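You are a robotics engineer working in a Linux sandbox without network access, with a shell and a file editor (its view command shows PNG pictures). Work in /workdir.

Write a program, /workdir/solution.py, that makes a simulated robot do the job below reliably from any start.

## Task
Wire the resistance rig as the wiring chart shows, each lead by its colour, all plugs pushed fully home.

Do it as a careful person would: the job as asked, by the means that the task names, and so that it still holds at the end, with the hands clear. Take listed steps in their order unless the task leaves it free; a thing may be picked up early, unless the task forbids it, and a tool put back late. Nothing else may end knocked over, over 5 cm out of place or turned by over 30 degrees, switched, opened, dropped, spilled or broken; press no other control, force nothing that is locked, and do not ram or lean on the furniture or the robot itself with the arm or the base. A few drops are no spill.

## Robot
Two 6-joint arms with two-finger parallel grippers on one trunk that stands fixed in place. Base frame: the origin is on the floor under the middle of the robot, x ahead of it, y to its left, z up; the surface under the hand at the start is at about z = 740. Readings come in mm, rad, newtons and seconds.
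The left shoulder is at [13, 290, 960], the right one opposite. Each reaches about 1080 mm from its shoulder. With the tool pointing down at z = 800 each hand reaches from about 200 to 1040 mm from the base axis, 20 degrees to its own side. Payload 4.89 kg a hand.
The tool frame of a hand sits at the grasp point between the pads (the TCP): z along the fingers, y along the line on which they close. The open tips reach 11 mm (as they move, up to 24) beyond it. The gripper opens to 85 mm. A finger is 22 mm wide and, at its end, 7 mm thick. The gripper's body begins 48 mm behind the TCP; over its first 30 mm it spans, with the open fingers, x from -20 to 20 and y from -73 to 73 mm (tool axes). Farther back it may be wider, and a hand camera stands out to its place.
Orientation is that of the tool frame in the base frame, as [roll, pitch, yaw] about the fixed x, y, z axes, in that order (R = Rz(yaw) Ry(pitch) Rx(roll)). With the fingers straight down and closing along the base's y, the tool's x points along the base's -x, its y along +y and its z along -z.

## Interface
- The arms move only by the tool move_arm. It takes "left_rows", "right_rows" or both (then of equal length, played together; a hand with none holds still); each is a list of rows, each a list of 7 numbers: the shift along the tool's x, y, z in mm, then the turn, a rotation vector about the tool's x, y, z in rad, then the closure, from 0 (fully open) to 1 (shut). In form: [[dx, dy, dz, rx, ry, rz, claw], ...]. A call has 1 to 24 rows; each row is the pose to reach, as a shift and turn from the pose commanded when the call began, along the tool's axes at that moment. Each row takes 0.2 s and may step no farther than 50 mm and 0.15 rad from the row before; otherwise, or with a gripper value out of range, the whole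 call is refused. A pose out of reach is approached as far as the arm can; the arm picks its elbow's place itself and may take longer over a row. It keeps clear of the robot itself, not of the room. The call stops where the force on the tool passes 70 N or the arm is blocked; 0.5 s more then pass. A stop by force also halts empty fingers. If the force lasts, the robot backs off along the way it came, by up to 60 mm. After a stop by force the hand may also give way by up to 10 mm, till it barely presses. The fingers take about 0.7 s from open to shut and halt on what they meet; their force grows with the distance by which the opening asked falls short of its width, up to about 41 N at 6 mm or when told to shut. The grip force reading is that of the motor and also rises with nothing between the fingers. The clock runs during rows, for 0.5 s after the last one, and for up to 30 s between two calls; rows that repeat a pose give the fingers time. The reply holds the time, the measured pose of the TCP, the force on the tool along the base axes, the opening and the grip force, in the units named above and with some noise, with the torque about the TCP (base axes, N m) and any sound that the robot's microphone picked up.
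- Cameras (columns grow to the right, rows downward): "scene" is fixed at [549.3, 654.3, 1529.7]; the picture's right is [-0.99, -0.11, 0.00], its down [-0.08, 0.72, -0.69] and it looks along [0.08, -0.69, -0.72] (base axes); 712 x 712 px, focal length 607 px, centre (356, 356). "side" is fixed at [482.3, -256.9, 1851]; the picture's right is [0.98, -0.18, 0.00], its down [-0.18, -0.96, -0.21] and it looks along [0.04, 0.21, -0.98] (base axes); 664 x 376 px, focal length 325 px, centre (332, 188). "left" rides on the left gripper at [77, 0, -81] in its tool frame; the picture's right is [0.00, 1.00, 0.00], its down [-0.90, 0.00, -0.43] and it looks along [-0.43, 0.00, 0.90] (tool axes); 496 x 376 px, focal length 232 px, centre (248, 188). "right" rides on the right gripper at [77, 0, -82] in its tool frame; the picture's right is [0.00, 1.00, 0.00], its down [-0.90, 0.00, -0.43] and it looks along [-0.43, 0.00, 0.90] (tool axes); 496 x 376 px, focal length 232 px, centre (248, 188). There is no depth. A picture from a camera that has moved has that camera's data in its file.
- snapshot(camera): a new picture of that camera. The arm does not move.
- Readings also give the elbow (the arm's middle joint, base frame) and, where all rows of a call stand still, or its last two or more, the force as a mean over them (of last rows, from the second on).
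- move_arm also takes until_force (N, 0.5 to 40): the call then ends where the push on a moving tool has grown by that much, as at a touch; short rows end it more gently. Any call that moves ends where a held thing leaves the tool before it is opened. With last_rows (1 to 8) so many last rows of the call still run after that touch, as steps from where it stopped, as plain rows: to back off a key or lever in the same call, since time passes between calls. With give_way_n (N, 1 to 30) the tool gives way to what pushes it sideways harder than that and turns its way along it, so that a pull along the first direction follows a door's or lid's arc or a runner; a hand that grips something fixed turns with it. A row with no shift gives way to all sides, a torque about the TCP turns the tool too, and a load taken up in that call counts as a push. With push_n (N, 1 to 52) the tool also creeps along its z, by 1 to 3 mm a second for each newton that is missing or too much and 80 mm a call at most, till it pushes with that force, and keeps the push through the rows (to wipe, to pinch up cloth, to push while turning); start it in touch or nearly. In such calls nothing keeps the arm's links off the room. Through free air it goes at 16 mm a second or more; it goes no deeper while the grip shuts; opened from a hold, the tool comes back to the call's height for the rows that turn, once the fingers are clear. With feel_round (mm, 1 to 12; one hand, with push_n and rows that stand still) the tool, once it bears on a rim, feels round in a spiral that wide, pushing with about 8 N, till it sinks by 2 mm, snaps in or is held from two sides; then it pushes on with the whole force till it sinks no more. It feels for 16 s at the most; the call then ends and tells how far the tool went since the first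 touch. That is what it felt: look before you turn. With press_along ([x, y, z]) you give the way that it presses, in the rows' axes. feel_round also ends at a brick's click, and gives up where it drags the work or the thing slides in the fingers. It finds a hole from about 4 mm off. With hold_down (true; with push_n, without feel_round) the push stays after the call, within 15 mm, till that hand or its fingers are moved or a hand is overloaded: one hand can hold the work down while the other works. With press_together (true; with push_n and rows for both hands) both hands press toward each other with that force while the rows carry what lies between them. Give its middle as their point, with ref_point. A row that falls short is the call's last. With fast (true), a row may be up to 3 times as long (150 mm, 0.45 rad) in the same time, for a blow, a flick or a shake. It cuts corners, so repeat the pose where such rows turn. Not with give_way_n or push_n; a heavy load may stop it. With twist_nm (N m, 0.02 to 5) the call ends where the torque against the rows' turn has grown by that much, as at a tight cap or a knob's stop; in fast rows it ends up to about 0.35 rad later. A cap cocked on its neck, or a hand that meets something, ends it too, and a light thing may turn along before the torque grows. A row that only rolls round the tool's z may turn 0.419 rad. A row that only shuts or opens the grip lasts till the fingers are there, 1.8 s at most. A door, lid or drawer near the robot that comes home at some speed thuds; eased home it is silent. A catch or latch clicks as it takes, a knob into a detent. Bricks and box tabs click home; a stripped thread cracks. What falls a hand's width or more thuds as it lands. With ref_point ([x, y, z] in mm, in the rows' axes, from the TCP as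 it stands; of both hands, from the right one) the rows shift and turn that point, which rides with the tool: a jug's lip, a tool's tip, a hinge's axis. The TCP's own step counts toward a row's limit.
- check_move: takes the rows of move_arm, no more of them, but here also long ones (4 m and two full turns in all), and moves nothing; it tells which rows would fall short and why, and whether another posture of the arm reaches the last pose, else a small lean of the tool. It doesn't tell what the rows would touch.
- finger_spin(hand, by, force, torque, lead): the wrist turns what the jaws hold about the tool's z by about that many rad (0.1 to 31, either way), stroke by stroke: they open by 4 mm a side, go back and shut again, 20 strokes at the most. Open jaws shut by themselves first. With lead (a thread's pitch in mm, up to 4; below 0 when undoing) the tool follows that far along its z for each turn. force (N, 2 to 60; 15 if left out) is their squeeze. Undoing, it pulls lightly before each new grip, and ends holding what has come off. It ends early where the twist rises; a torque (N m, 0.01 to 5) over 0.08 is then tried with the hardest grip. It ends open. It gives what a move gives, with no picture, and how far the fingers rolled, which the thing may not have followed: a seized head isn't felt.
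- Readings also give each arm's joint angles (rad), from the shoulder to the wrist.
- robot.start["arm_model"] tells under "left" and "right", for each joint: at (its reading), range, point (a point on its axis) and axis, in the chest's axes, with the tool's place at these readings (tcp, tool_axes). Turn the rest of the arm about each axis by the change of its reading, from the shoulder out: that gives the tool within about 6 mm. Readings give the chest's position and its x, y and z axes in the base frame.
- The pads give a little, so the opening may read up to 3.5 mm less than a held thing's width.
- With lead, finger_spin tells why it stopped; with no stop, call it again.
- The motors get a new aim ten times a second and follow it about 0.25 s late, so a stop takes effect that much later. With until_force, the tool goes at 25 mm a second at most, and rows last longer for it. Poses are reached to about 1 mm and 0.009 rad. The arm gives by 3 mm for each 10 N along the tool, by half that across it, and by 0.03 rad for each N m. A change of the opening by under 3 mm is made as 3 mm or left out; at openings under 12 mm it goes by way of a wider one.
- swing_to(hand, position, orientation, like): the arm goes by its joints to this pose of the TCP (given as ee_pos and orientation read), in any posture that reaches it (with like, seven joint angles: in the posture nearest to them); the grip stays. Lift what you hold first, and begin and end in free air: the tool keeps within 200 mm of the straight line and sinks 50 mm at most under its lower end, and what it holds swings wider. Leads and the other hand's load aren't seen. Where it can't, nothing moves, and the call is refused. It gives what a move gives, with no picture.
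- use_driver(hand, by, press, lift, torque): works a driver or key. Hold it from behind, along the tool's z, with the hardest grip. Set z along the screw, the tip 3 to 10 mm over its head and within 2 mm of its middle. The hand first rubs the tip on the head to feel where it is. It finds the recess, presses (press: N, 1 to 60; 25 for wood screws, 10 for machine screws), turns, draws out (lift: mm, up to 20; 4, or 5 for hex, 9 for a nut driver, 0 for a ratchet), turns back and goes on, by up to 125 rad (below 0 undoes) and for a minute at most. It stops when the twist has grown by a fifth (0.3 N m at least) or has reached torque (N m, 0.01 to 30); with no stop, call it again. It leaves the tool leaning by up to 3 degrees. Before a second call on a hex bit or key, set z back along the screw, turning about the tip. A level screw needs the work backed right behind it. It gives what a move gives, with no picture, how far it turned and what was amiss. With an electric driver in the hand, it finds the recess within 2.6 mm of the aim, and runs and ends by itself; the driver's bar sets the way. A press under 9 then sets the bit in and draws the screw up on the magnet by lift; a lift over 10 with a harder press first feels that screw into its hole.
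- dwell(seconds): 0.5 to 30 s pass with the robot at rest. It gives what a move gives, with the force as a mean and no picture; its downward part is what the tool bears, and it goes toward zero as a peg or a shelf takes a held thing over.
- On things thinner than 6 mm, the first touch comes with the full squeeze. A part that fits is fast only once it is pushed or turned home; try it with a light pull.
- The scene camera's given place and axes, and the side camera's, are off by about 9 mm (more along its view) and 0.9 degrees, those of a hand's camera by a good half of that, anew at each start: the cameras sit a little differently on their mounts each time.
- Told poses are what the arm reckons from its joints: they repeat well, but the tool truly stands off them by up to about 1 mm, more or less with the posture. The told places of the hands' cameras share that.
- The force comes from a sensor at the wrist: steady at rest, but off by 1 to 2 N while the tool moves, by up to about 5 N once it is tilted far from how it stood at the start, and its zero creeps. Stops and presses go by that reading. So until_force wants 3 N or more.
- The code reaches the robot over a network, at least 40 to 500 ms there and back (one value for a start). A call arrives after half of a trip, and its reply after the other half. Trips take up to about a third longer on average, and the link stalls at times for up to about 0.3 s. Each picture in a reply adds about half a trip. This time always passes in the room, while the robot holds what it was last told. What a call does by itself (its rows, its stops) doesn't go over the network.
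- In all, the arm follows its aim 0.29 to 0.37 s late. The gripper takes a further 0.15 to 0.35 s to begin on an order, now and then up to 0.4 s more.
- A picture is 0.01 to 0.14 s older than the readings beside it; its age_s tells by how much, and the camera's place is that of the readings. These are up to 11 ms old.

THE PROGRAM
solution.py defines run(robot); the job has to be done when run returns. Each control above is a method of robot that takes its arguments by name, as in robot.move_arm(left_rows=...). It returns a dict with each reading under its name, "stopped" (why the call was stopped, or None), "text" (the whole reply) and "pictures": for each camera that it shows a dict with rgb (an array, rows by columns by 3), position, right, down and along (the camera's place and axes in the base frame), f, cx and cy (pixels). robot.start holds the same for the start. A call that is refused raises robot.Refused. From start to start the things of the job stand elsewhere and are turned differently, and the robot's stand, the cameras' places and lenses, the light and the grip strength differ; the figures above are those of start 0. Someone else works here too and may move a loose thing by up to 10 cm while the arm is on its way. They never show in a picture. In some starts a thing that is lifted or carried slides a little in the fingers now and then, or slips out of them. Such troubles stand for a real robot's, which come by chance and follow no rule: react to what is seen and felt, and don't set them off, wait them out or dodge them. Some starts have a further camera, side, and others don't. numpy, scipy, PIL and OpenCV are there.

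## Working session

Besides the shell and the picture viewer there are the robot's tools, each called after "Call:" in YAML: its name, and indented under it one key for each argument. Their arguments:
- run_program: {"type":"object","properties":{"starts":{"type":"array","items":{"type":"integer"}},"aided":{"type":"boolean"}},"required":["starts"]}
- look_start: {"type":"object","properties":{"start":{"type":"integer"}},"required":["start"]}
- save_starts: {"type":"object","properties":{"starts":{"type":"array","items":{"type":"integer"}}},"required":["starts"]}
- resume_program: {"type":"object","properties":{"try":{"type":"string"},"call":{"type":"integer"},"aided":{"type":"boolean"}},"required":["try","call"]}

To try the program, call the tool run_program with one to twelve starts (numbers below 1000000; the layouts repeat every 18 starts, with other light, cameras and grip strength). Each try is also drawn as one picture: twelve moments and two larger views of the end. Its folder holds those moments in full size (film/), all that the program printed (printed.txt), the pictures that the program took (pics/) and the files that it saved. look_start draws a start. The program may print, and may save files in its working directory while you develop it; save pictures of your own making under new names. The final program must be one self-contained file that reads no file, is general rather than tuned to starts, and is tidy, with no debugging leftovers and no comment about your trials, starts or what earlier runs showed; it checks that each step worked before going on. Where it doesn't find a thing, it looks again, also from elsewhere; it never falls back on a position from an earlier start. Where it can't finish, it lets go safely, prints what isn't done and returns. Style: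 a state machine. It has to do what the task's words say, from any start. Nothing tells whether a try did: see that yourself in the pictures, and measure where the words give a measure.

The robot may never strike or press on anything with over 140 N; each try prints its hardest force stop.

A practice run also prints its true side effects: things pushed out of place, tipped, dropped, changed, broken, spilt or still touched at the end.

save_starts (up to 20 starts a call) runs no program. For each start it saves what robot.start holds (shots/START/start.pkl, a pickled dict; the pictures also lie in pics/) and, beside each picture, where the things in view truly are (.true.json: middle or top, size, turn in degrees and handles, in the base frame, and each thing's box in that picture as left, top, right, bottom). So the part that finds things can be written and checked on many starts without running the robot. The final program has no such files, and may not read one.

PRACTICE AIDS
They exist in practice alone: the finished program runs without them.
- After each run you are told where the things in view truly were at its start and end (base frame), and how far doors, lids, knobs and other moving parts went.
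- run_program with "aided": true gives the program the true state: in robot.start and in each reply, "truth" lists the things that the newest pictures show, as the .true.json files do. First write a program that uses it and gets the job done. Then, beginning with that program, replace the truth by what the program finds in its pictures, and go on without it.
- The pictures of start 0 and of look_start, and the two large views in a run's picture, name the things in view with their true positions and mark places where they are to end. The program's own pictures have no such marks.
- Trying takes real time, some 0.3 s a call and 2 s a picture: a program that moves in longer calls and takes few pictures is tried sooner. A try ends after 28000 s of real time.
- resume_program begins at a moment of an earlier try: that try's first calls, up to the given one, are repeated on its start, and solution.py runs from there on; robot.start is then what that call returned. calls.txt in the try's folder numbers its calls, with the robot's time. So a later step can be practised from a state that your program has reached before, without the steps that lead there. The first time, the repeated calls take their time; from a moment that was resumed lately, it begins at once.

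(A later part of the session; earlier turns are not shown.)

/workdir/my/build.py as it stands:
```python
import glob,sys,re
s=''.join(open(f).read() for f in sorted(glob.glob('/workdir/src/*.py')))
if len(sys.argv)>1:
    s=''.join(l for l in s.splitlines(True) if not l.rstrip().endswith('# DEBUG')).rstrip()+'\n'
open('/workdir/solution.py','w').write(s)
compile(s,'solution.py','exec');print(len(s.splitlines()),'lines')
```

Call:
run_program:
  starts: [59,73,75,36,56,60,43,49,51,71,84,88]

```text
start 59: the program ran to its end; ended at 1018 s after 358 calls; force stops 0; side effects: none; picture: runs/021_start59/film.png
truly, at the start (base frame, mm): red patch lead middle [539.0, -237.0, 744.0]; red banana plug middle [671.0, -199.0, 746.0], turned -91.0 degrees; red banana plug middle [669.0, -287.0, 746.0], turned -93.0 degrees; yellow patch lead middle [585.0, 224.0, 743.0]; yellow banana plug middle [677.0, 327.0, 746.0], turned -61.0 degrees; yellow banana plug middle [722.0, 249.0, 746.0], turned -61.0 degrees; black patch lead middle [557.0, -77.0, 742.0]; black banana plug middle [698.0, 22.0, 746.0], turned -91.0 degrees; black banana plug middle [718.0, -156.0, 746.0], turned -83.0 degrees; blue patch lead middle [589.0, -311.0, 743.0]; blue banana plug middle [712.0, -249.0, 746.0], turned -83.0 degrees; blue banana plug middle [727.0, -339.0, 746.0], turned -83.0 degrees; green patch lead middle [600.0, 96.0, 743.0]; green banana plug middle [711.0, 182.0, 746.0], turned -69.0 degrees; green banana plug middle [737.0, 99.0, 746.0], turned -72.0 degrees
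truly, at the end (base frame, mm): red patch lead middle [686.0, 201.0, 771.0]; red banana plug middle [784.0, 126.0, 776.0], turned -90.0 degrees; red banana plug middle [784.0, 305.0, 776.0], turned 89.0 degrees; yellow patch lead middle [689.0, -6.0, 776.0]; yellow banana plug middle [784.0, -37.0, 776.0], turned 91.0 degrees; yellow banana plug middle [784.0, 74.0, 776.0], turned -90.0 degrees; black patch lead middle [671.0, 31.0, 773.0]; black banana plug middle [784.0, 245.0, 776.0], turned -90.0 degrees; black banana plug middle [784.0, -193.0, 776.0], turned -90.0 degrees; blue patch lead middle [664.0, -202.0, 756.0]; blue banana plug middle [784.0, -89.0, 776.0], turned -90.0 degrees; blue banana plug middle [784.0, -320.0, 776.0], turned -90.0 degrees; green patch lead middle [669.0, -268.0, 765.0]; green banana plug middle [784.0, -380.0, 776.0], turned 90.0 degrees; green banana plug middle [784.0, -141.0, 776.0], turned -90.0 degrees
lay_out: stopped in row 1 (left hand): the force on the tool changed by as much as was asked; the commanded pose now lies on the row's line, as far along as the tool got
The rig is wired as the chart shows, and all plugs are home.

start 73: the program ran to its end; ended at 1104 s after 397 calls; force stops 0; side effects: none; picture: runs/021_start73/film.png
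truly, at the start (base frame, mm): red patch lead middle [569.0, -103.0, 744.0]; red banana plug middle [711.0, -109.0, 746.0], turned -108.0 degrees; red banana plug middle [673.0, -190.0, 746.0], turned -114.0 degrees; yellow patch lead middle [584.0, 212.0, 743.0]; yellow banana plug middle [719.0, 247.0, 746.0], turned -95.0 degrees; yellow banana plug middle [710.0, 148.0, 747.0], turned -99.0 degrees; black patch lead middle [601.0, -157.0, 742.0]; black banana plug middle [732.0, -31.0, 746.0], turned -86.0 degrees; black banana plug middle [768.0, -238.0, 746.0], turned -81.0 degrees; blue patch lead middle [599.0, -445.0, 743.0]; blue banana plug middle [711.0, -363.0, 746.0], turned -73.0 degrees; blue banana plug middle [738.0, -449.0, 746.0], turned -73.0 degrees; green patch lead middle [638.0, 112.0, 743.0]; green banana plug middle [743.0, 202.0, 746.0], turned -73.0 degrees; green banana plug middle [777.0, 117.0, 746.0], turned -69.0 degrees
truly, at the end (base frame, mm): red patch lead middle [715.0, 228.0, 764.0]; red banana plug middle [834.0, 126.0, 776.0], turned -90.0 degrees; red banana plug middle [834.0, 305.0, 776.0], turned 90.0 degrees; yellow patch lead middle [709.0, 25.0, 774.0]; yellow banana plug middle [834.0, -37.0, 776.0], turned -90.0 degrees; yellow banana plug middle [834.0, 74.0, 776.0], turned 90.0 degrees; black patch lead middle [729.0, 25.0, 757.0]; black banana plug middle [834.0, 245.0, 776.0], turned -90.0 degrees; black banana plug middle [834.0, -193.0, 776.0], turned -90.0 degrees; blue patch lead middle [722.0, -205.0, 769.0]; blue banana plug middle [834.0, -320.0, 776.0], turned -90.0 degrees; blue banana plug middle [834.0, -89.0, 776.0], turned 89.0 degrees; green patch lead middle [715.0, -255.0, 759.0]; green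 banana plug middle [834.0, -141.0, 776.0], turned -90.0 degrees; green banana plug middle [834.0, -380.0, 776.0], turned -90.0 degrees
approach: there is no room for the fingers at the green lead
carry: stopped in row 4 (right hand): the force on the tool changed by as much as was asked; the commanded pose now lies on the row's line, as far along as the tool got
approach: there is no room for the fingers at the black lead
The rig is wired as the chart shows, and all plugs are home.

start 75: the program ran to its end; ended at 1106 s after 350 calls; force stops 0; side effects: none; picture: runs/021_start75/film.png
truly, at the start (base frame, mm): red patch lead middle [486.0, -194.0, 743.0]; red banana plug middle [616.0, -146.0, 746.0], turned -89.0 degrees; red banana plug middle [618.0, -236.0, 746.0], turned -89.0 degrees; yellow patch lead middle [444.0, 272.0, 743.0]; yellow banana plug middle [582.0, 287.0, 746.0], turned -103.0 degrees; yellow banana plug middle [562.0, 199.0, 746.0], turned -103.0 degrees; black patch lead middle [458.0, -219.0, 742.0]; black banana plug middle [606.0, -110.0, 746.0], turned -89.0 degrees; black banana plug middle [611.0, -320.0, 746.0], turned -89.0 degrees; blue patch lead middle [487.0, -497.0, 743.0]; blue banana plug middle [614.0, -442.0, 746.0], turned -85.0 degrees; blue banana plug middle [621.0, -531.0, 746.0], turned -85.0 degrees; green patch lead middle [461.0, 137.0, 743.0]; green banana plug middle [600.0, 136.0, 746.0], turned -109.0 degrees; green banana plug middle [570.0, 51.0, 746.0], turned -109.0 degrees
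truly, at the end (base frame, mm): red patch lead middle [570.0, 179.0, 767.0]; red banana plug middle [684.0, 76.0, 776.0], turned -90.0 degrees; red banana plug middle [684.0, 255.0, 776.0], turned 89.0 degrees; yellow patch lead middle [571.0, -25.0, 766.0]; yellow banana plug middle [684.0, -87.0, 776.0], turned 95.0 degrees; yellow banana plug middle [684.0, 24.0, 776.0], turned -90.0 degrees; black patch lead middle [573.0, -24.0, 756.0]; black banana plug middle [684.0, 195.0, 776.0], turned -90.0 degrees; black banana plug middle [684.0, -243.0, 776.0], turned -90.0 degrees; blue patch lead middle [568.0, -261.0, 761.0]; blue banana plug middle [684.0, -370.0, 776.0], turned 90.0 degrees; blue banana plug middle [684.0, -139.0, 776.0], turned -90.0 degrees; green patch lead middle [570.0, -317.0, 764.0]; green banana plug middle [684.0, -430.0, 776.0], turned 91.0 degrees; green banana plug middle [684.0, -191.0, 776.0], turned -90.0 degrees
The rig is wired as the chart shows, and all plugs are home.

start 36: the program ran to its end; ended at 966 s after 345 calls; force stops 0; side effects: none; picture: runs/021_start36/film.png
truly, at the start (base frame, mm): red patch lead middle [517.0, -274.0, 743.0]; red banana plug middle [653.0, -248.0, 746.0], turned -98.0 degrees; red banana plug middle [640.0, -338.0, 746.0], turned -98.0 degrees; yellow patch lead middle [537.0, 253.0, 743.0]; yellow banana plug middle [662.0, 314.0, 746.0], turned -83.0 degrees; yellow banana plug middle [673.0, 224.0, 746.0], turned -83.0 degrees; black patch lead middle [493.0, -55.0, 743.0]; black banana plug middle [677.0, -39.0, 746.0], turned -120.0 degrees; black banana plug middle [570.0, -221.0, 746.0], turned -120.0 degrees; blue patch lead middle [537.0, -398.0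, 743.0]; blue banana plug middle [674.0, -374.0, 746.0], turned -99.0 degrees; blue banana plug middle [660.0, -463.0, 746.0], turned -99.0 degrees; green patch lead middle [460.0, 10.0, 742.0]; green banana plug middle [588.0, 59.0, 746.0], turned -96.0 degrees; green banana plug middle [594.0, -31.0, 746.0], turned -86.0 degrees
truly, at the end (base frame, mm): red patch lead middle [613.0, 173.0, 770.0]; red banana plug middle [734.0, 76.0, 776.0], turned -90.0 degrees; red banana plug middle [734.0, 255.0, 776.0], turned 90.0 degrees; yellow patch lead middle [629.0, -11.0, 772.0]; yellow banana plug middle [734.0, -87.0, 776.0], turned -90.0 degrees; yellow banana plug middle [734.0, 24.0, 776.0], turned 90.0 degrees; black patch lead middle [622.0, -23.0, 784.0]; black banana plug middle [734.0, -243.0, 776.0], turned -90.0 degrees; black banana plug middle [734.0, 195.0, 776.0], turned 90.0 degrees; blue patch lead middle [614.0, -249.0, 756.0]; blue banana plug middle [734.0, -139.0, 776.0], turned -90.0 degrees; blue banana plug middle [734.0, -370.0, 776.0], turned -90.0 degrees; green patch lead middle [616.0, -311.0, 757.0]; green banana plug middle [734.0, -191.0, 776.0], turned -90.0 degrees; green banana plug middle [734.0, -430.0, 776.0], turned -90.0 degrees
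approach: there is no room for the fingers at the green lead
The rig is wired as the chart shows, and all plugs are home.

start 56: the program ran to its end; ended at 1050 s after 367 calls; force stops 0; side effects: none; picture: runs/021_start56/film.png
truly, at the start (base frame, mm): red patch lead middle [587.0, -122.0, 743.0]; red banana plug middle [717.0, -73.0, 746.0], turned -88.0 degrees; red banana plug middle [719.0, -163.0, 746.0], turned -88.0 degrees; yellow patch lead middle [597.0, 528.0, 743.0]; yellow banana plug middle [734.0, 506.0, 746.0], turned -118.0 degrees; yellow banana plug middle [691.0, 426.0, 746.0], turned -118.0 degrees; black patch lead middle [563.0, 162.0, 742.0]; black banana plug middle [745.0, 187.0, 746.0], turned -117.0 degrees; black banana plug middle [649.0, 0.0, 746.0], turned -117.0 degrees; blue patch lead middle [540.0, -248.0, 743.0]; blue banana plug middle [677.0, -224.0, 746.0], turned -99.0 degrees; blue banana plug middle [663.0, -313.0, 746.0], turned -99.0 degrees; green patch lead middle [490.0, 261.0, 742.0]; green banana plug middle [629.0, 256.0, 746.0], turned -110.0 degrees; green banana plug middle [598.0, 173.0, 747.0], turned -111.0 degrees
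truly, at the end (base frame, mm): red patch lead middle [680.0, 352.0, 770.0]; red banana plug middle [784.0, 276.0, 776.0], turned -90.0 degrees; red banana plug middle [784.0, 455.0, 776.0], turned 89.0 degrees; yellow patch lead middle [656.0, 166.0, 754.0]; yellow banana plug middle [784.0, 224.0, 776.0], turned -90.0 degrees; yellow banana plug middle [784.0, 113.0, 776.0], turned -90.0 degrees; black patch lead middle [682.0, 194.0, 761.0]; black banana plug middle [784.0, 395.0, 776.0], turned -90.0 degrees; black banana plug middle [784.0, -43.0, 776.0], turned -88.0 degrees; blue patch lead middle [664.0, -53.0, 756.0]; blue banana plug middle [784.0, 61.0, 776.0], turned -90.0 degrees; blue banana plug middle [784.0, -170.0, 776.0], turned -90.0 degrees; green patch lead middle [666.0, -108.0, 757.0]; green banana plug middle [784.0, 9.0, 776.0], turned -90.0 degrees; green banana plug middle [784.0, -230.0, 776.0], turned -90.0 degrees
approach: there is no room for the fingers at the black lead
The rig is wired as the chart shows, and all plugs are home.

start 60: the program ran to its end; ended at 1142 s after 367 calls; force stops 0; side effects: none; picture: runs/021_start60/film.png
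truly, at the start (base frame, mm): red patch lead middle [459.0, -173.0, 743.0]; red banana plug middle [580.0, -105.0, 746.0], turned -80.0 degrees; red banana plug middle [597.0, -194.0, 746.0], turned -80.0 degrees; yellow patch lead middle [440.0, 324.0, 743.0]; yellow banana plug middle [536.0, 424.0, 746.0], turned -63.0 degrees; yellow banana plug middle [578.0, 344.0, 746.0], turned -63.0 degrees; black patch lead middle [421.0, 53.0, 742.0]; black banana plug middle [574.0, 157.0, 746.0], turned -88.0 degrees; black banana plug middle [570.0, -53.0, 746.0], turned -90.0 degrees; blue patch lead middle [500.0, -310.0, 743.0]; blue banana plug middle [638.0, -291.0, 746.0], turned -101.0 degrees; blue banana plug middle [621.0, -379.0, 746.0], turned -101.0 degrees; green patch lead middle [424.0, 114.0, 744.0]; green banana plug middle [515.0, 212.0, 746.0], turned -70.0 degrees; green banana plug middle [576.0, 109.0, 746.0], turned -73.0 degrees
truly, at the end (base frame, mm): red patch lead middle [581.0, 316.0, 756.0]; red banana plug middle [684.0, 226.0, 776.0], turned -90.0 degrees; red banana plug middle [684.0, 405.0, 776.0], turned -90.0 degrees; yellow patch lead middle [559.0, 132.0, 769.0]; yellow banana plug middle [684.0, 63.0, 776.0], turned -90.0 degrees; yellow banana plug middle [684.0, 174.0, 776.0], turned 90.0 degrees; black patch lead middle [586.0, 130.0, 769.0]; black banana plug middle [684.0, 345.0, 776.0], turned -90.0 degrees; black banana plug middle [684.0, -93.0, 776.0], turned -90.0 degrees; blue patch lead middle [573.0, -117.0, 762.0]; blue banana plug middle [684.0, -220.0, 776.0], turned 91.0 degrees; blue banana plug middle [684.0, 11.0, 776.0], turned -90.0 degrees; green patch lead middle [565.0, -159.0, 758.0]; green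 banana plug middle [684.0, -41.0, 776.0], turned -90.0 degrees; green banana plug middle [684.0, -280.0, 776.0], turned -90.0 degrees
approach: there is no room for the fingers at the green lead
The rig is wired as the chart shows, and all plugs are home.

start 43: the program ran to its end; ended at 907 s after 338 calls; force stops 0; side effects: none; picture: runs/021_start43/film.png
truly, at the start (base frame, mm): red patch lead middle [558.0, -153.0, 743.0]; red banana plug middle [697.0, -144.0, 746.0], turned -105.0 degrees; red banana plug middle [673.0, -231.0, 746.0], turned -105.0 degrees; yellow patch lead middle [557.0, 427.0, 743.0]; yellow banana plug middle [693.0, 401.0, 746.0], turned -120.0 degrees; yellow banana plug middle [648.0, 323.0, 746.0], turned -120.0 degrees; black patch lead middle [479.0, -27.0, 744.0]; black banana plug middle [600.0, 112.0, 746.0], turned -75.0 degrees; black banana plug middle [650.0, -91.0, 747.0], turned -77.0 degrees; blue patch lead middle [511.0, -336.0, 743.0]; blue banana plug middle [645.0, -301.0, 746.0], turned -94.0 degrees; blue banana plug middle [639.0, -390.0, 746.0], turned -94.0 degrees; green patch lead middle [557.0, 178.0, 742.0]; green banana plug middle [689.0, 204.0, 746.0], turned -93.0 degrees; green banana plug middle [684.0, 114.0, 746.0], turned -93.0 degrees
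truly, at the end (base frame, mm): red patch lead middle [609.0, 264.0, 754.0]; red banana plug middle [734.0, 355.0, 776.0], turned -90.0 degrees; red banana plug middle [734.0, 176.0, 776.0], turned -90.0 degrees; yellow patch lead middle [613.0, 65.0, 774.0]; yellow banana plug middle [734.0, 13.0, 776.0], turned 92.0 degrees; yellow banana plug middle [734.0, 124.0, 776.0], turned -90.0 degrees; black patch lead middle [627.0, 78.0, 756.0]; black banana plug middle [734.0, 295.0, 776.0], turned -90.0 degrees; black banana plug middle [734.0, -143.0, 776.0], turned -90.0 degrees; blue patch lead middle [623.0, -165.0, 762.0]; blue banana plug middle [734.0, -270.0, 776.0], turned 91.0 degrees; blue banana plug middle [734.0, -39.0, 776.0], turned -90.0 degrees; green patch lead middle [617.0, -201.0, 756.0]; green banana plug middle [734.0, -91.0, 776.0], turned -90.0 degrees; green banana plug middle [734.0, -330.0, 776.0], turned -90.0 degrees
The rig is wired as the chart shows, and all plugs are home.

start 49: the program ran to its end; ended at 1126 s after 380 calls; force stops 0; side effects: none; picture: runs/021_start49/film.png
truly, at the start (base frame, mm): red patch lead middle [591.0, -140.0, 743.0]; red banana plug middle [727.0, -164.0, 746.0], turned -119.0 degrees; red banana plug middle [684.0, -243.0, 746.0], turned -119.0 degrees; yellow patch lead middle [654.0, 375.0, 743.0]; yellow banana plug middle [776.0, 441.0, 746.0], turned -81.0 degrees; yellow banana plug middle [791.0, 352.0, 746.0], turned -81.0 degrees; black patch lead middle [598.0, 136.0, 742.0]; black banana plug middle [770.0, 199.0, 746.0], turned -105.0 degrees; black banana plug middle [717.0, -4.0, 746.0], turned -105.0 degrees; blue patch lead middle [646.0, -355.0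, 743.0]; blue banana plug middle [758.0, -272.0, 746.0], turned -72.0 degrees; blue banana plug middle [785.0, -358.0, 746.0], turned -72.0 degrees; green patch lead middle [593.0, 214.0, 743.0]; green banana plug middle [729.0, 241.0, 746.0], turned -97.0 degrees; green banana plug middle [717.0, 152.0, 746.0], turned -98.0 degrees
truly, at the end (base frame, mm): red patch lead middle [709.0, 265.0, 756.0]; red banana plug middle [834.0, 355.0, 776.0], turned -90.0 degrees; red banana plug middle [834.0, 176.0, 776.0], turned -90.0 degrees; yellow patch lead middle [724.0, 36.0, 765.0]; yellow banana plug middle [834.0, 13.0, 776.0], turned 91.0 degrees; yellow banana plug middle [834.0, 124.0, 776.0], turned -90.0 degrees; black patch lead middle [729.0, 74.0, 770.0]; black banana plug middle [834.0, -143.0, 776.0], turned 90.0 degrees; black banana plug middle [834.0, 295.0, 776.0], turned 92.0 degrees; blue patch lead middle [718.0, -148.0, 766.0]; blue banana plug middle [834.0, -270.0, 776.0], turned -90.0 degrees; blue banana plug middle [834.0, -39.0, 776.0], turned 89.0 degrees; green patch lead middle [726.0, -217.0, 769.0]; green banana plug middle [834.0, -330.0, 776.0], turned -91.0 degrees; green banana plug middle [834.0, -91.0, 776.0], turned -90.0 degrees
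approach: there is no room for the fingers at the black lead
lay_out: the fingers do not hold the black lead as they should
The rig is wired as the chart shows, and all plugs are home.

start 51: the program ran to its end; ended at 1068 s after 368 calls; force stops 0; side effects: none; picture: runs/021_start51/film.png
truly, at the start (base frame, mm): red patch lead middle [649.0, -190.0, 745.0]; red banana plug middle [766.0, -117.0, 746.0], turned -75.0 degrees; red banana plug middle [789.0, -206.0, 747.0], turned -79.0 degrees; yellow patch lead middle [596.0, 219.0, 743.0]; yellow banana plug middle [729.0, 257.0, 746.0], turned -94.0 degrees; yellow banana plug middle [726.0, 184.0, 746.0], turned -86.0 degrees; black patch lead middle [660.0, -140.0, 742.0]; black banana plug middle [721.0, 33.0, 746.0], turned -55.0 degrees; black banana plug middle [843.0, -138.0, 746.0], turned -54.0 degrees; blue patch lead middle [643.0, -354.0, 743.0]; blue banana plug middle [782.0, -362.0, 746.0], turned -112.0 degrees; blue banana plug middle [748.0, -446.0, 746.0], turned -112.0 degrees; green patch lead middle [691.0, 205.0, 743.0]; green banana plug middle [827.0, 232.0, 746.0], turned -96.0 degrees; green banana plug middle [816.0, 143.0, 746.0], turned -97.0 degrees
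truly, at the end (base frame, mm): red patch lead middle [761.0, 220.0, 766.0]; red banana plug middle [884.0, 125.0, 776.0], turned -90.0 degrees; red banana plug middle [884.0, 305.0, 776.0], turned 90.0 degrees; yellow patch lead middle [771.0, 20.0, 754.0]; yellow banana plug middle [884.0, -37.0, 776.0], turned -90.0 degrees; yellow banana plug middle [884.0, 74.0, 776.0], turned -90.0 degrees; black patch lead middle [777.0, 18.0, 760.0]; black banana plug middle [884.0, 245.0, 776.0], turned -90.0 degrees; black banana plug middle [884.0, -193.0, 776.0], turned -90.0 degrees; blue patch lead middle [765.0, -204.0, 754.0]; blue banana plug middle [884.0, -89.0, 776.0], turned -90.0 degrees; blue banana plug middle [884.0, -320.0, 776.0], turned -90.0 degrees; green patch lead middle [793.0, -264.0, 773.0]; green banana plug middle [884.0, -141.0, 776.0], turned -90.0 degrees; green banana plug middle [884.0, -380.0, 776.0], turned 89.0 degrees
The rig is wired as the chart shows, and all plugs are home.

start 71: the program ran to its end; ended at 1031 s after 360 calls; force stops 0; side effects: none; picture: runs/021_start71/film.png
truly, at the start (base frame, mm): red patch lead middle [503.0, -193.0, 743.0]; red banana plug middle [641.0, -203.0, 746.0], turned -113.0 degrees; red banana plug middle [606.0, -286.0, 746.0], turned -113.0 degrees; yellow patch lead middle [452.0, 323.0, 743.0]; yellow banana plug middle [591.0, 327.0, 746.0], turned -107.0 degrees; yellow banana plug middle [564.0, 241.0, 746.0], turned -107.0 degrees; black patch lead middle [467.0, -1.0, 743.0]; black banana plug middle [582.0, 141.0, 746.0], turned -75.0 degrees; black banana plug middle [643.0, -59.0, 746.0], turned -74.0 degrees; blue patch lead middle [501.0,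 -450.0, 743.0]; blue banana plug middle [607.0, -360.0, 746.0], turned -68.0 degrees; blue banana plug middle [640.0, -444.0, 746.0], turned -68.0 degrees; green patch lead middle [481.0, 48.0, 744.0]; green banana plug middle [606.0, 78.0, 746.0], turned -97.0 degrees; green banana plug middle [616.0, -16.0, 746.0], turned -101.0 degrees
truly, at the end (base frame, mm): red patch lead middle [580.0, 198.0, 772.0]; red banana plug middle [684.0, 126.0, 776.0], turned -90.0 degrees; red banana plug middle [684.0, 305.0, 776.0], turned 89.0 degrees; yellow patch lead middle [556.0, 21.0, 753.0]; yellow banana plug middle [684.0, 74.0, 776.0], turned -90.0 degrees; yellow banana plug middle [684.0, -37.0, 776.0], turned -90.0 degrees; black patch lead middle [581.0, 41.0, 759.0]; black banana plug middle [684.0, 245.0, 776.0], turned -90.0 degrees; black banana plug middle [684.0, -193.0, 776.0], turned 88.0 degrees; blue patch lead middle [564.0, -204.0, 755.0]; blue banana plug middle [684.0, -89.0, 776.0], turned -90.0 degrees; blue banana plug middle [684.0, -320.0, 776.0], turned -90.0 degrees; green patch lead middle [571.0, -269.0, 763.0]; green banana plug middle [684.0, -380.0, 776.0], turned 91.0 degrees; green banana plug middle [684.0, -141.0, 776.0], turned -90.0 degrees
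The rig is wired as the chart shows, and all plugs are home.

start 84: the program ran to its end; ended at 1087 s after 353 calls; force stops 0; side effects: none; picture: runs/021_start84/film.png
truly, at the start (base frame, mm): red patch lead middle [537.0, -293.0, 744.0]; red banana plug middle [675.0, -269.0, 746.0], turned -98.0 degrees; red banana plug middle [659.0, -358.0, 746.0], turned -98.0 degrees; yellow patch lead middle [446.0, 193.0, 742.0]; yellow banana plug middle [560.0, 273.0, 746.0], turned -74.0 degrees; yellow banana plug middle [585.0, 186.0, 746.0], turned -74.0 degrees; black patch lead middle [500.0, -137.0, 743.0]; black banana plug middle [644.0, -11.0, 746.0], turned -83.0 degrees; black banana plug middle [652.0, -213.0, 746.0], turned -79.0 degrees; blue patch lead middle [451.0, -376.0, 742.0]; blue banana plug middle [578.0, -318.0, 746.0], turned -87.0 degrees; blue banana plug middle [586.0, -409.0, 746.0], turned -86.0 degrees; green patch lead middle [417.0, -25.0, 741.0]; green banana plug middle [542.0, 42.0, 746.0], turned -83.0 degrees; green banana plug middle [552.0, -60.0, 746.0], turned -81.0 degrees
truly, at the end (base frame, mm): red patch lead middle [609.0, 164.0, 755.0]; red banana plug middle [734.0, 255.0, 776.0], turned -90.0 degrees; red banana plug middle [734.0, 76.0, 776.0], turned -90.0 degrees; yellow patch lead middle [605.0, -34.0, 754.0]; yellow banana plug middle [734.0, 24.0, 776.0], turned -90.0 degrees; yellow banana plug middle [734.0, -87.0, 776.0], turned -90.0 degrees; black patch lead middle [624.0, -26.0, 760.0]; black banana plug middle [734.0, 195.0, 776.0], turned -90.0 degrees; black banana plug middle [734.0, -243.0, 776.0], turned -90.0 degrees; blue patch lead middle [619.0, -255.0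, 768.0]; blue banana plug middle [734.0, -370.0, 776.0], turned -90.0 degrees; blue banana plug middle [734.0, -139.0, 776.0], turned 89.0 degrees; green patch lead middle [616.0, -300.0, 759.0]; green banana plug middle [734.0, -191.0, 776.0], turned -90.0 degrees; green banana plug middle [734.0, -430.0, 776.0], turned -90.0 degrees
The rig is wired as the chart shows, and all plugs are home.

start 88: the program ran to its end; ended at 1038 s after 364 calls; force stops 0; side effects: none; picture: runs/021_start88/film.png
truly, at the start (base frame, mm): red patch lead middle [563.0, -107.0, 742.0]; red banana plug middle [697.0, -49.0, 746.0], turned -76.0 degrees; red banana plug middle [689.0, -127.0, 746.0], turned -80.0 degrees; yellow patch lead middle [561.0, 399.0, 742.0]; yellow banana plug middle [700.0, 403.0, 746.0], turned -107.0 degrees; yellow banana plug middle [673.0, 317.0, 746.0], turned -107.0 degrees; black patch lead middle [591.0, 178.0, 745.0]; black banana plug middle [775.0, 210.0, 746.0], turned -117.0 degrees; black banana plug middle [680.0, 23.0, 746.0], turned -117.0 degrees; blue patch lead middle [610.0, -218.0, 743.0]; blue banana plug middle [745.0, -184.0, 746.0], turned -89.0 degrees; blue banana plug middle [736.0, -273.0, 746.0], turned -95.0 degrees; green patch lead middle [536.0, 224.0, 742.0]; green banana plug middle [670.0, 263.0, 746.0], turned -92.0 degrees; green banana plug middle [666.0, 173.0, 746.0], turned -92.0 degrees
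truly, at the end (base frame, mm): red patch lead middle [713.0, 373.0, 769.0]; red banana plug middle [834.0, 276.0, 776.0], turned -90.0 degrees; red banana plug middle [834.0, 455.0, 776.0], turned 89.0 degrees; yellow patch lead middle [730.0, 198.0, 767.0]; yellow banana plug middle [834.0, 113.0, 776.0], turned -90.0 degrees; yellow banana plug middle [834.0, 224.0, 776.0], turned 90.0 degrees; black patch lead middle [722.0, 178.0, 780.0]; black banana plug middle [834.0, 395.0, 776.0], turned -90.0 degrees; black banana plug middle [834.0, -43.0, 776.0], turned -91.0 degrees; blue patch lead middle [714.0, -57.0, 756.0]; blue banana plug middle [834.0, 61.0, 776.0], turned -90.0 degrees; blue banana plug middle [834.0, -170.0, 776.0], turned -90.0 degrees; green patch lead middle [715.0, -109.0, 757.0]; green banana plug middle [834.0, 9.0, 776.0], turned -90.0 degrees; green banana plug middle [834.0, -230.0, 776.0], turned -90.0 degrees
approach: there is no room for the fingers at the green lead
The rig is wired as the chart shows, and all plugs are home.
```

```bash
cd /workdir && cp -r src my/src_021; grep -c snagged runs/021_*/log.txt | grep -v ':0'; python3 my/stat.py 021 | grep -e '!' -e 'F@' -e 'F ' -e ' A' -e start -e SNAP -e '- ' | sed 's/ s0:.*//' | cut -c1-170
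```

```text
021_start36 
6 rblu8 x+0.2 y-0.3 p+0.07 e9.6[-0. -0.5] P0.7T !approach 
021_start43 
021_start49 
8 rgre9 x-0.7 y+0.4 p+0.07 e7.1[-0.6 0.1] P1.1T !approach 
10 lbla- L >None !lay_out 
11 rbla- L >None 
021_start51 
2 ryel4 x-1.7 y+0.1 p+0.08 e0.0[0. 0.6] e4.8[-0.1 1.2] felt P-5.9F@0.03 P-1.3T@0.07 
9 lgre- L >None 
10 rgre9 L >6 x-0.6 y-0.2 p+0.17 w+0.04 e1.8[-0.4 -0.1] e6.0[-0.4 5.4] felt P-7.8F@0.22 P-4.1F@0.26 P-16.1F@0.19 P1.6T@0.29 
021_start56 
8 rgre9 x-0.2 y-0.0 p+0.07 e9.7[-0.5 -0. ] P-0.3T !approach 
10 lbla- L >None 
021_start59 
9 lbla- L >None !lay_out 
021_start60 
6 rblu8 x-0.3 y+0.1 p+0.07 e9.4[-0.4 -0.1] P-0.4T !approach 
10 lbla- L >None 
021_start71 
9 rbla- L >None 
021_start73 
7 rgre9 L >6 x-0.5 y-0.2 p+0.10 e7.2[-0.1 -0.2] P-0.3T !approach 
9 rgre- !carry 
10 rgre9 x-1.2 y-0.4 p+0.07 e0.9[-1.3 0. ] e14.4[-0.5 -3.5] felt P-3.2F@-0.07 P0.7T@-0.03 
11 rbla7 L >7 x-1.0 y-0.4 p+0.04 e10.0[-0.4 -1. ] P-0.4T@-0.01 !approach 
13 rbla- 
021_start75 
2 lyel- 
021_start84 
8 rgre9 x-3.0 y-0.7 p+0.02 A 
021_start88 
6 rblu8 x+0.3 y+0.0 p+0.06 e8.1[0.1 -0.1] P0.8T !approach 
8 lbla- L >None 
```

```bash
cd /workdir && python3 my/build.py final && grep -c DEBUG solution.py; wc -l solution.py && sed -n 1,420p solution.py
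```

```text
1243 lines
0
1243 solution.py
"""Wire the resistance rig as its chart shows.

The hands' cameras find the sockets, read the chart and map the leads on the bench. Each lead is lifted clear of the
others by one plug and laid on top of them, and both its plugs are pushed in till they snap. At the end every plug
is looked at and pressed once more. The steps are the states of the class Wiring.
"""
from collections import defaultdict
from dataclasses import dataclass
from functools import lru_cache

import cv2
import numpy as np
from scipy import ndimage
from scipy.optimize import least_squares
from scipy.spatial import ConvexHull
from scipy.spatial.transform import Rotation
from scipy.special import expit

# Lengths are in mm and angles in rad, in the base frame unless said otherwise.
UP = np.array([0.0, 0.0, 1.0])
NOMINAL_BENCH_Z = 740.0
SOCKET_HEIGHT = 36.0
RING_RADIUS = 10.0
SOCKET_COUNT = 10
CLEAR_ROWS = 215  # the fingers show below this row of a hand's picture

# A banana plug, measured along its axis from the middle of its barrel.
CABLE_RADIUS = 2.0
PLUG_RADIUS = 6.5
BARREL_END = 14.0
PIN_TIP = 32.0
BOOT_END = -26.0
PIN_LENGTH = PIN_TIP - BARREL_END

# The arms and their grippers.
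ARM_LENGTH = 817.0
WRIST_SIDE_STEP = 134.0
WRIST_LINK = 100.0
WRIST_TO_TCP = 242.0
WRIST_ROLL_LIMIT = 2.98
ARM_GIVE = 0.3  # mm for each newton
FULL_OPENING = 85.0
PLUG_OPENING = 22.0
GRASP_TILT = 0.15
GRASP_HEIGHT = 25.5  # of the TCP over the bench, with the fingertips just clear of it
GRASP_SETBACK = 4.5  # of the TCP behind the middle of what is grasped
HOVER = 85.0
CLEAR_HEIGHT = 260.0  # which no seated lead reaches
HAND_OUTLINE = np.array([[x, side * y, z] for side in (-1, 1)
                         for x, y, z in ((-11, 19, 24), (-20, 62, -48), (20, 62, -48), (95, 30, -81))])

# Handling the leads.
SHORTEST_LEAD = 400.0
LEAD_SLACK = 110.0  # by which a long lead exceeds the span of its sockets
LOOP_DEPTH = 230.0  # to which a seated lead reaches out from the panels
HANG_TILT = 1.1
HANG_EXTRA = 85.0  # what its plugs add to a hanging lead
LEAD_PULL = 7.0  # N
MOST_SETBACKS = 30
MOST_ROUNDS = 50

# Seating a plug.
ENTRY_TOUCH = 7.0  # N
FEELING_PUSH = 11.0  # N
SEATING_PUSH = 24.0  # N
MOUTH_DEPTH = 3.0  # to which a pin goes in at any slant
ENTERED_DEPTH = 6.5
NEARLY_LEVEL_DEPTH = 9.5  # which only a pin that is nearly level passes
MOST_PUSHES = 8
HOME_STANDOUT = 1.9  # the most by which a plug that is home seems to stand out, with its socket's ring
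LOOSE_STANDOUT = 4.2  # from which on a plug has to snap in anew
MOST_PRESSES = 3

# Where the hands look from: for the rig; at its sockets; at the bench.
SURVEY_PLACES = ((580, 200), (520, 260), (620, 180))
SURVEY_VIEWS = ((-70, 100, 130, -0.7, 0.0), (-55, 0, 125, 0.0, 0.35),
                (-55, 0, 125, 0.0, -0.35), (-70, -100, 130, 0.7, 0.0))
WATCH_PLACES = ((-160, 240, 305), (-150, 200, 330), (-170, 290, 320))

# The leads' colours, as seen against a white ground.
LEAD_TINTS = {"red": (1.25, 0.27, 0.25), "yellow": (1.45, 1.13, 0.17), "green": (0.25, 0.80, 0.40),
              "blue": (0.20, 0.42, 1.05)}
COLOURS = (*LEAD_TINTS, "black")


class Trouble(Exception):
    """A step did not work."""


def unit(v):
    return np.asarray(v, float) / np.linalg.norm(v)


def heading(yaw):
    return np.array([np.cos(yaw), np.sin(yaw), 0.0])


def wrap(angle):
    return (angle + np.pi) % (2 * np.pi) - np.pi


def tool_axes(yaw=0.0, tilt=0.0, roll=0.0):
    """Fingers down, tipped forward by tilt and sideways by roll, then turned by yaw."""
    return Rotation.from_euler("xyz", [roll, -tilt, yaw]).as_matrix() @ np.diag([-1.0, 1.0, -1.0])


class View:
    """A picture with its camera; mount is the camera's correction (shift, turn) in its own axes."""

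    def __init__(self, picture, side, mount=np.zeros(6)):
        self.side = side
        self.rgb = np.asarray(picture["rgb"], np.float32)
        self.f = picture["f"]
        self.centre = np.array([picture["cx"], picture["cy"]]) - 0.5
        self.told_position = np.array(picture["position"], float)
        self.told_axes = np.column_stack([picture["right"], picture["down"], picture["along"]])
        self.remount(mount)

    def remount(self, mount):
        self.position = self.told_position + self.told_axes @ mount[:3]
        self.axes = self.told_axes @ Rotation.from_rotvec(mount[3:]).as_matrix()

    def project(self, points):
        local = (points - self.position) @ self.axes
        return self.centre + self.f * local[..., :2] / np.maximum(local[..., 2:], 1e-3)

    def rays(self, pixels):
        flat = (np.asarray(pixels, float) - self.centre) / self.f
        return np.concatenate([flat, np.ones_like(flat[..., :1])], -1) @ self.axes.T

    def on_plane(self, pixels, point, normal=UP):
        rays = self.rays(pixels)
        return self.position + rays * ((point - self.position) @ normal / (rays @ normal))[..., None]

    def sample(self, image, points, outside=np.nan):
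        """The image's values where a 2-D array of points is seen."""
        pixels = np.clip(self.project(points), -9, 9999).astype(np.float32)
        return cv2.remap(image, pixels[..., 0], pixels[..., 1], cv2.INTER_LINEAR,
                         borderMode=cv2.BORDER_CONSTANT, borderValue=(outside,) * 3)


def grid(origin, row_axis, rows, column_axis, columns):
    return origin + rows[:, None, None] * row_axis + columns[None, :, None] * column_axis


def colour_cover(relative):
    """How far each lead colour covers each pixel, from colours relative to the ground behind."""
    def saturation(rgb):
        level = rgb.mean(-1, keepdims=True)
        return (rgb - level) / (level + 0.15)

    tints = saturation(np.array(list(LEAD_TINTS.values()), np.float32))
    strength = np.linalg.norm(tints, axis=1)
    along = saturation(relative) @ (tints / strength[:, None]).T
    cover = np.clip(along / (0.75 * strength), 0, 1) * (along == along.max(-1, keepdims=True))
    black = np.clip((0.92 - relative.mean(-1)) / 0.6, 0, 1) * np.clip(1.6 - 4 * cover.max(-1), 0, 1)
    return dict(zip(COLOURS, [*np.moveaxis(cover, -1, 0), black]))


def peaks(score, threshold, size):
    top = (score > threshold) & (score == ndimage.maximum_filter(score, size))
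    return sorted(zip(*np.nonzero(top)), key=lambda at: -score[at])


# ---------------------------------------------------------------- sockets

class Rig:
    """The row of sockets from left to right, and the bench in front of it."""

    def __init__(self, sockets):
        self.sockets = np.array(sockets)
        left = self.sockets[0] - self.sockets[-1]
        self.yaw = np.arctan2(-left[0], left[1])
        self.origin = (self.sockets[0] + self.sockets[-1]) / 2 - SOCKET_HEIGHT * UP
        self.axes = np.column_stack([heading(self.yaw), heading(self.yaw + np.pi / 2), UP])
        self.inward = self.axes[:, 0]

    def place(self, ahead, left, up):
        """A point given from the foot of the panels' middle."""
        return self.origin + self.axes @ [ahead, left, up]

    def local(self, points):
        return (points - self.origin) @ self.axes


def ring_candidates(view, z):
    """Places at height z where the view shows a pale upright ring on a darker face."""
    pale = view.rgb.min(2)
    xs, ys = np.arange(560.0, 1040.0, 1.5), np.arange(-700.0, 700.0, 1.5)
    centres = grid(z * UP, heading(0), xs, heading(np.pi / 2), ys)
    across = heading(np.pi / 2)

    def circle(radius):
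        turns = np.arange(10) * np.pi / 5
        return np.stack([view.sample(pale, centres + radius * (np.cos(a) * across + np.sin(a) * UP))
                         for a in turns])

    ring, face, hole = circle(6.3), circle(13.5), view.sample(pale, centres)
    level = ring.mean(0) + 10
    contrast = (ring.min(0) - np.sort(face, 0)[-2]) / level
    score = np.nan_to_num(np.minimum(contrast, 2 * (ring.mean(0) - hole) / level + 0.1))
    return [centres[at] for at in peaks(score, 0.12, 13)]


def locate_ring(view, guess, yaw, reach=6.0):
    """The pixel at the middle of the socket ring near guess, or None if it is not seen whole."""
    step, half = 0.25, 12.0
    across = heading(yaw + np.pi / 2)
    span = np.arange(-half - reach, half + reach + step / 2, step)
    patch = view.sample(view.rgb.min(2), grid(guess, UP, span, across, span))
    if np.isnan(patch).any():
        return None
    core = np.arange(-half, half + step / 2, step)
    radius = np.hypot(core[:, None], core[None, :])
    blur = 0.7 * np.linalg.norm(guess - view.position) / view.f / step
    model = cv2.GaussianBlur(((radius < RING_RADIUS) & (radius > 2.7)).astype(np.float32), (0, 0), blur)
    match = cv2.matchTemplate(patch, model, cv2.TM_CCOEFF_NORMED, mask=(radius < half).astype(np.float32))
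    match = np.nan_to_num(match, posinf=0, neginf=0)
    i, j = np.unravel_index(match.argmax(), match.shape)
    if match[i, j] < 0.85 or not (0 < i < len(match) - 1 and 0 < j < len(match) - 1):
        return None
    shift = [k + 0.5 * (a - c) / (a - 2 * b + c)
             for k, (a, b, c) in ((i, match[i - 1:i + 2, j]), (j, match[i, j - 1:j + 2]))]
    return view.project(guess + (shift[0] * step - reach) * UP + (shift[1] * step - reach) * across)


def socket_row(views, z, least_views):
    """Places in one row, from left to right, where enough views show a ring."""
    sightings = [(view, locate_ring(view, guess, 0.0, 8)) for view in views for guess in ring_candidates(view, z)]
    rings = np.array([view.on_plane(pixel, z * UP) for view, pixel in sightings if pixel is not None])
    if len(rings) < 6:
        raise Trouble("no row of sockets is seen")
    slants = np.arange(-0.2, 0.21, 0.02)[:, None]
    depths = rings[:, 0] - slants * rings[:, 1]
    misses = np.abs(depths - np.median(depths, 1, keepdims=True))
    rings = rings[misses[np.minimum(misses, 25).sum(1).argmin()] < 30]
    rings = rings[np.argsort(-rings[:, 1])]
    clusters = np.split(rings, np.nonzero(np.diff(rings[:, 1]) < -25)[0] + 1)
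    row = [np.median(cluster, 0) for cluster in clusters if len(cluster) >= least_views]
    if len(row) < 6:
        raise Trouble("too few sockets are seen")
    return np.array(row)


def adjust(views, sockets, mounts, reach):
    """Fit a straight level row of sockets, and both cameras' mounts, to the rings in the views."""
    yaw = Rig(sockets).yaw
    sightings = [(view, index, locate_ring(view, socket, yaw, reach))
                 for view in views for index, socket in enumerate(sockets)]
    sightings = [sighting for sighting in sightings if sighting[2] is not None]
    if len(sightings) < 2.5 * len(sockets):
        raise Trouble("the sockets are not seen clearly")

    def unpack(values):
        x, slant, z, ys = *values[12:15], values[15:]
        return (np.column_stack([x + slant * ys, ys, np.full(len(ys), z)]),
                {"left": values[:6], "right": values[6:12]})

    def misfit(values):
        row, trial = unpack(values)
        for view in views:
            view.remount(trial[view.side])
        return np.concatenate([view.project(row[index]) - pixel for view, index, pixel in sightings]
                              + [0.3 * mount / np.repeat([4.0, 0.008], 3) for mount in trial.values()]
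                              + [0.001 * (row[:, 1] - sockets[:, 1])])

    start = np.r_[mounts["left"], mounts["right"], sockets[:, 0].mean(), 0.0, sockets[0, 2], sockets[:, 1]]
    values = least_squares(misfit, least_squares(misfit, start, x_scale="jac").x,
                           loss="soft_l1", f_scale=0.3, x_scale="jac").x
    error = np.median(np.abs(misfit(values)[:2 * len(sightings)]))
    if error > 0.5:
        raise Trouble("the views of the sockets disagree")
    return unpack(values)


# ---------------------------------------------------------------- the chart

def groups(places):
    """Sizes of the clusters into which sorted places along a line fall."""
    gaps = np.abs(np.diff(places))
    return tuple(np.diff([-1, *np.nonzero(gaps > 1.5 * np.median(gaps))[0], len(gaps)]))


def read_chart(view, grouping):
    """The lead colour at each terminal of the chart, from left to right, or None.

    A line across the paper just under the terminals cuts ten wires, two of each colour."""
    rgb = cv2.GaussianBlur(view.rgb[:CLEAR_ROWS], (1, 3), 0)
    pale = rgb.min(2)
    white = np.median(rgb[pale > np.percentile(pale, 80)], 0)
    paper = ndimage.grey_closing((rgb / white).min(2), size=(1, 13))
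    cover = colour_cover(rgb / white / np.maximum(paper, 0.05)[..., None])
    ink = np.stack([cover[colour] * (paper > 0.75) for colour in COLOURS], -1)
    height, width = paper.shape
    columns = np.arange(width)[::-1]
    votes = {}
    for slope in np.arange(-0.15, 0.151, 0.015):
        for row in range(height):
            line = ink[np.clip(np.round(row + slope * (columns - width / 2)).astype(int), 0, height - 1), columns]
            marks = [span for span, in ndimage.find_objects(ndimage.label(line.max(1) > 0.35)[0])]
            if len(marks) != SOCKET_COUNT or groups([span.start + span.stop for span in marks]) != grouping:
                continue
            wiring = tuple(COLOURS[line[span].sum(0).argmax()] for span in marks)
            if all(wiring.count(colour) == 2 for colour in COLOURS):
                votes[wiring] = votes.get(wiring, 0) + 1
    best = max(votes, key=votes.get, default=None)
    return best if best and votes[best] >= max(5, 0.8 * sum(votes.values())) else None


# ---------------------------------------------------------------- leads and plugs

class Piece:
    """A plug, or a bit of cable: its colour, its middle and the way to its pin."""

    def __init__(self, colour, middle, yaw, radius=PLUG_RADIUS, score=0.0):
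        self.colour, self.middle, self.yaw = colour, np.array(middle, float), wrap(yaw)
        self.radius, self.score = radius, score
        self.is_plug = radius == PLUG_RADIUS

    def distance(self, point):
        return np.linalg.norm((self.middle - point)[:2])


class Patch:
    """Views resampled on a level plane, and how far each lead colour covers each of its cells."""

    def __init__(self, views, origin, yaw, along, across, step, usable):
        self.origin, self.yaw, self.step = origin, yaw, step
        self.points = grid(origin, heading(yaw), np.arange(*along, step),
                           heading(yaw + np.pi / 2), np.arange(*across, step))
        nearest = np.full(self.points.shape[:2], np.inf)
        relative = np.ones(self.points.shape, np.float32)
        for view in views:
            rgb = view.sample(view.rgb, self.points)
            seen = np.isfinite(rgb).all(2) & usable(view, self.points)
            if seen.sum() < 100:
                continue
            distance = np.where(seen, np.linalg.norm(self.points - view.position, axis=2), np.inf)
            relative[distance < nearest] = self.relative_to_ground(rgb, seen)[distance < nearest]
            nearest = np.minimum(nearest, distance)
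        self.seen = np.isfinite(nearest)
        self.cover = colour_cover(relative)

    def relative_to_ground(self, rgb, seen):
        """Colours divided by that of the bench around, which takes out colour cast and shade."""
        pale = rgb[seen].min(1)
        balanced = np.nan_to_num(rgb / np.median(rgb[seen][pale >= np.median(pale)], 0)).astype(np.float32)
        size = int(31 / self.step) | 1
        ground = cv2.medianBlur(np.where(seen, balanced.min(2), np.float32(0.8)), 5)
        ground = cv2.morphologyEx(ground, cv2.MORPH_CLOSE, np.ones((size, size), np.uint8))
        return balanced / np.maximum(ground, 0.05)[..., None]

    def mask(self, colour):
        return self.cover[colour] > (0.5 if colour == "black" else 0.33)

    def others(self, colour):
        """Cells covered by the other leads, without the dark fringe along this one."""
        tinted = np.any([self.mask(other) for other in LEAD_TINTS if other != colour], 0)
        if colour == "black":
            return tinted
        fringe = ndimage.binary_dilation(self.mask(colour), iterations=int(round(3 / self.step)))
        return tinted | self.mask("black") & ~fringe

    def stretches(self, colour):
        """Into how many stretches other leads, lying on top of it, cut this one."""
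        labels, _ = ndimage.label(self.mask(colour), np.ones((3, 3)))
        return int((np.bincount(labels.ravel())[1:] * self.step ** 2 > 80).sum())

    def crowding(self, piece):
        """The area of lead that lies over a piece or where the fingers come down beside it."""
        found = 0
        for cells, free in ((self.others(piece.colour), 0), (self.mask(piece.colour), piece.radius + 4)):
            offset = self.points[cells] - piece.middle
            along, across = np.abs(offset @ heading(piece.yaw)), np.abs(offset @ heading(piece.yaw + np.pi / 2))
            found += ((along < 14) & (across >= free) & (across < piece.radius + 13)).sum()
        return found * self.step ** 2

    def clearance(self, piece):
        """How far the nearest other lead is from a piece."""
        offsets = self.points[self.others(piece.colour)] - piece.middle
        return np.linalg.norm(offsets[:, :2], axis=1).min(initial=np.inf)

    def find_plugs(self, colour):
        """Plugs of this colour that lie on the plane, the clearest first."""
        own = self.cover[colour].astype(np.float32)
        hidden = np.max([self.cover[other] for other in COLOURS if other != colour], 0).astype(np.float32)
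        thick = cv2.GaussianBlur(own, (0, 0), 4 / self.step)
        half, slack = int(46 / self.step), int(12 / self.step)
        padded = [np.pad(layer, half + slack) for layer in (own, hidden)]
        turns = np.arange(48) * np.pi / 24
        templates = [plug_template(turn, half, self.step) for turn in turns]
        found = []
        for i, j in peaks(thick, 0.5, int(15 / self.step))[:12]:
            window, cut = (layer[i:i + 2 * (half + slack) + 1, j:j + 2 * (half + slack) + 1] for layer in padded)
            scores = np.array([cv2.matchTemplate(window, inside - outside, cv2.TM_CCORR)
                               + 0.5 * cv2.matchTemplate(cut, inside, cv2.TM_CCORR) for inside, outside in templates])
            k, di, dj = np.unravel_index(scores.argmax(), scores.shape)
            at = np.clip([i + di - slack, j + dj - slack], 0, np.array(own.shape) - 1)
            found.append(Piece(colour, self.points[tuple(at)], self.yaw + turns[k], score=scores.max()))
        plugs = []
        for plug in sorted(found, key=lambda plug: -plug.score):
            if plug.score > 0.55 and all(plug.distance(other.middle) > 12 for other in plugs):
                plugs.append(plug)
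        return plugs

    def cable_at(self, colour, point):
        """The plain, single cable of this colour that passes near the point, or None."""
        cells = self.points[self.mask(colour)]
        for _ in range(2):
            near = cells[np.linalg.norm((cells - point)[:, :2], axis=1) < 14]
            if len(near) * self.step ** 2 < 40:
                return None
            point = near.mean(0)
        spread, directions = np.linalg.eigh(np.cov(near[:, :2].T))
        if spread[0] > 2.2 ** 2 or spread[1] < 6.5 ** 2:
            return None
        return Piece(colour, point, np.arctan2(directions[1, 1], directions[0, 1]), CABLE_RADIUS)

    def find_cables(self, colour):
        """Bits of this colour's cable, about one for each centimetre."""
```

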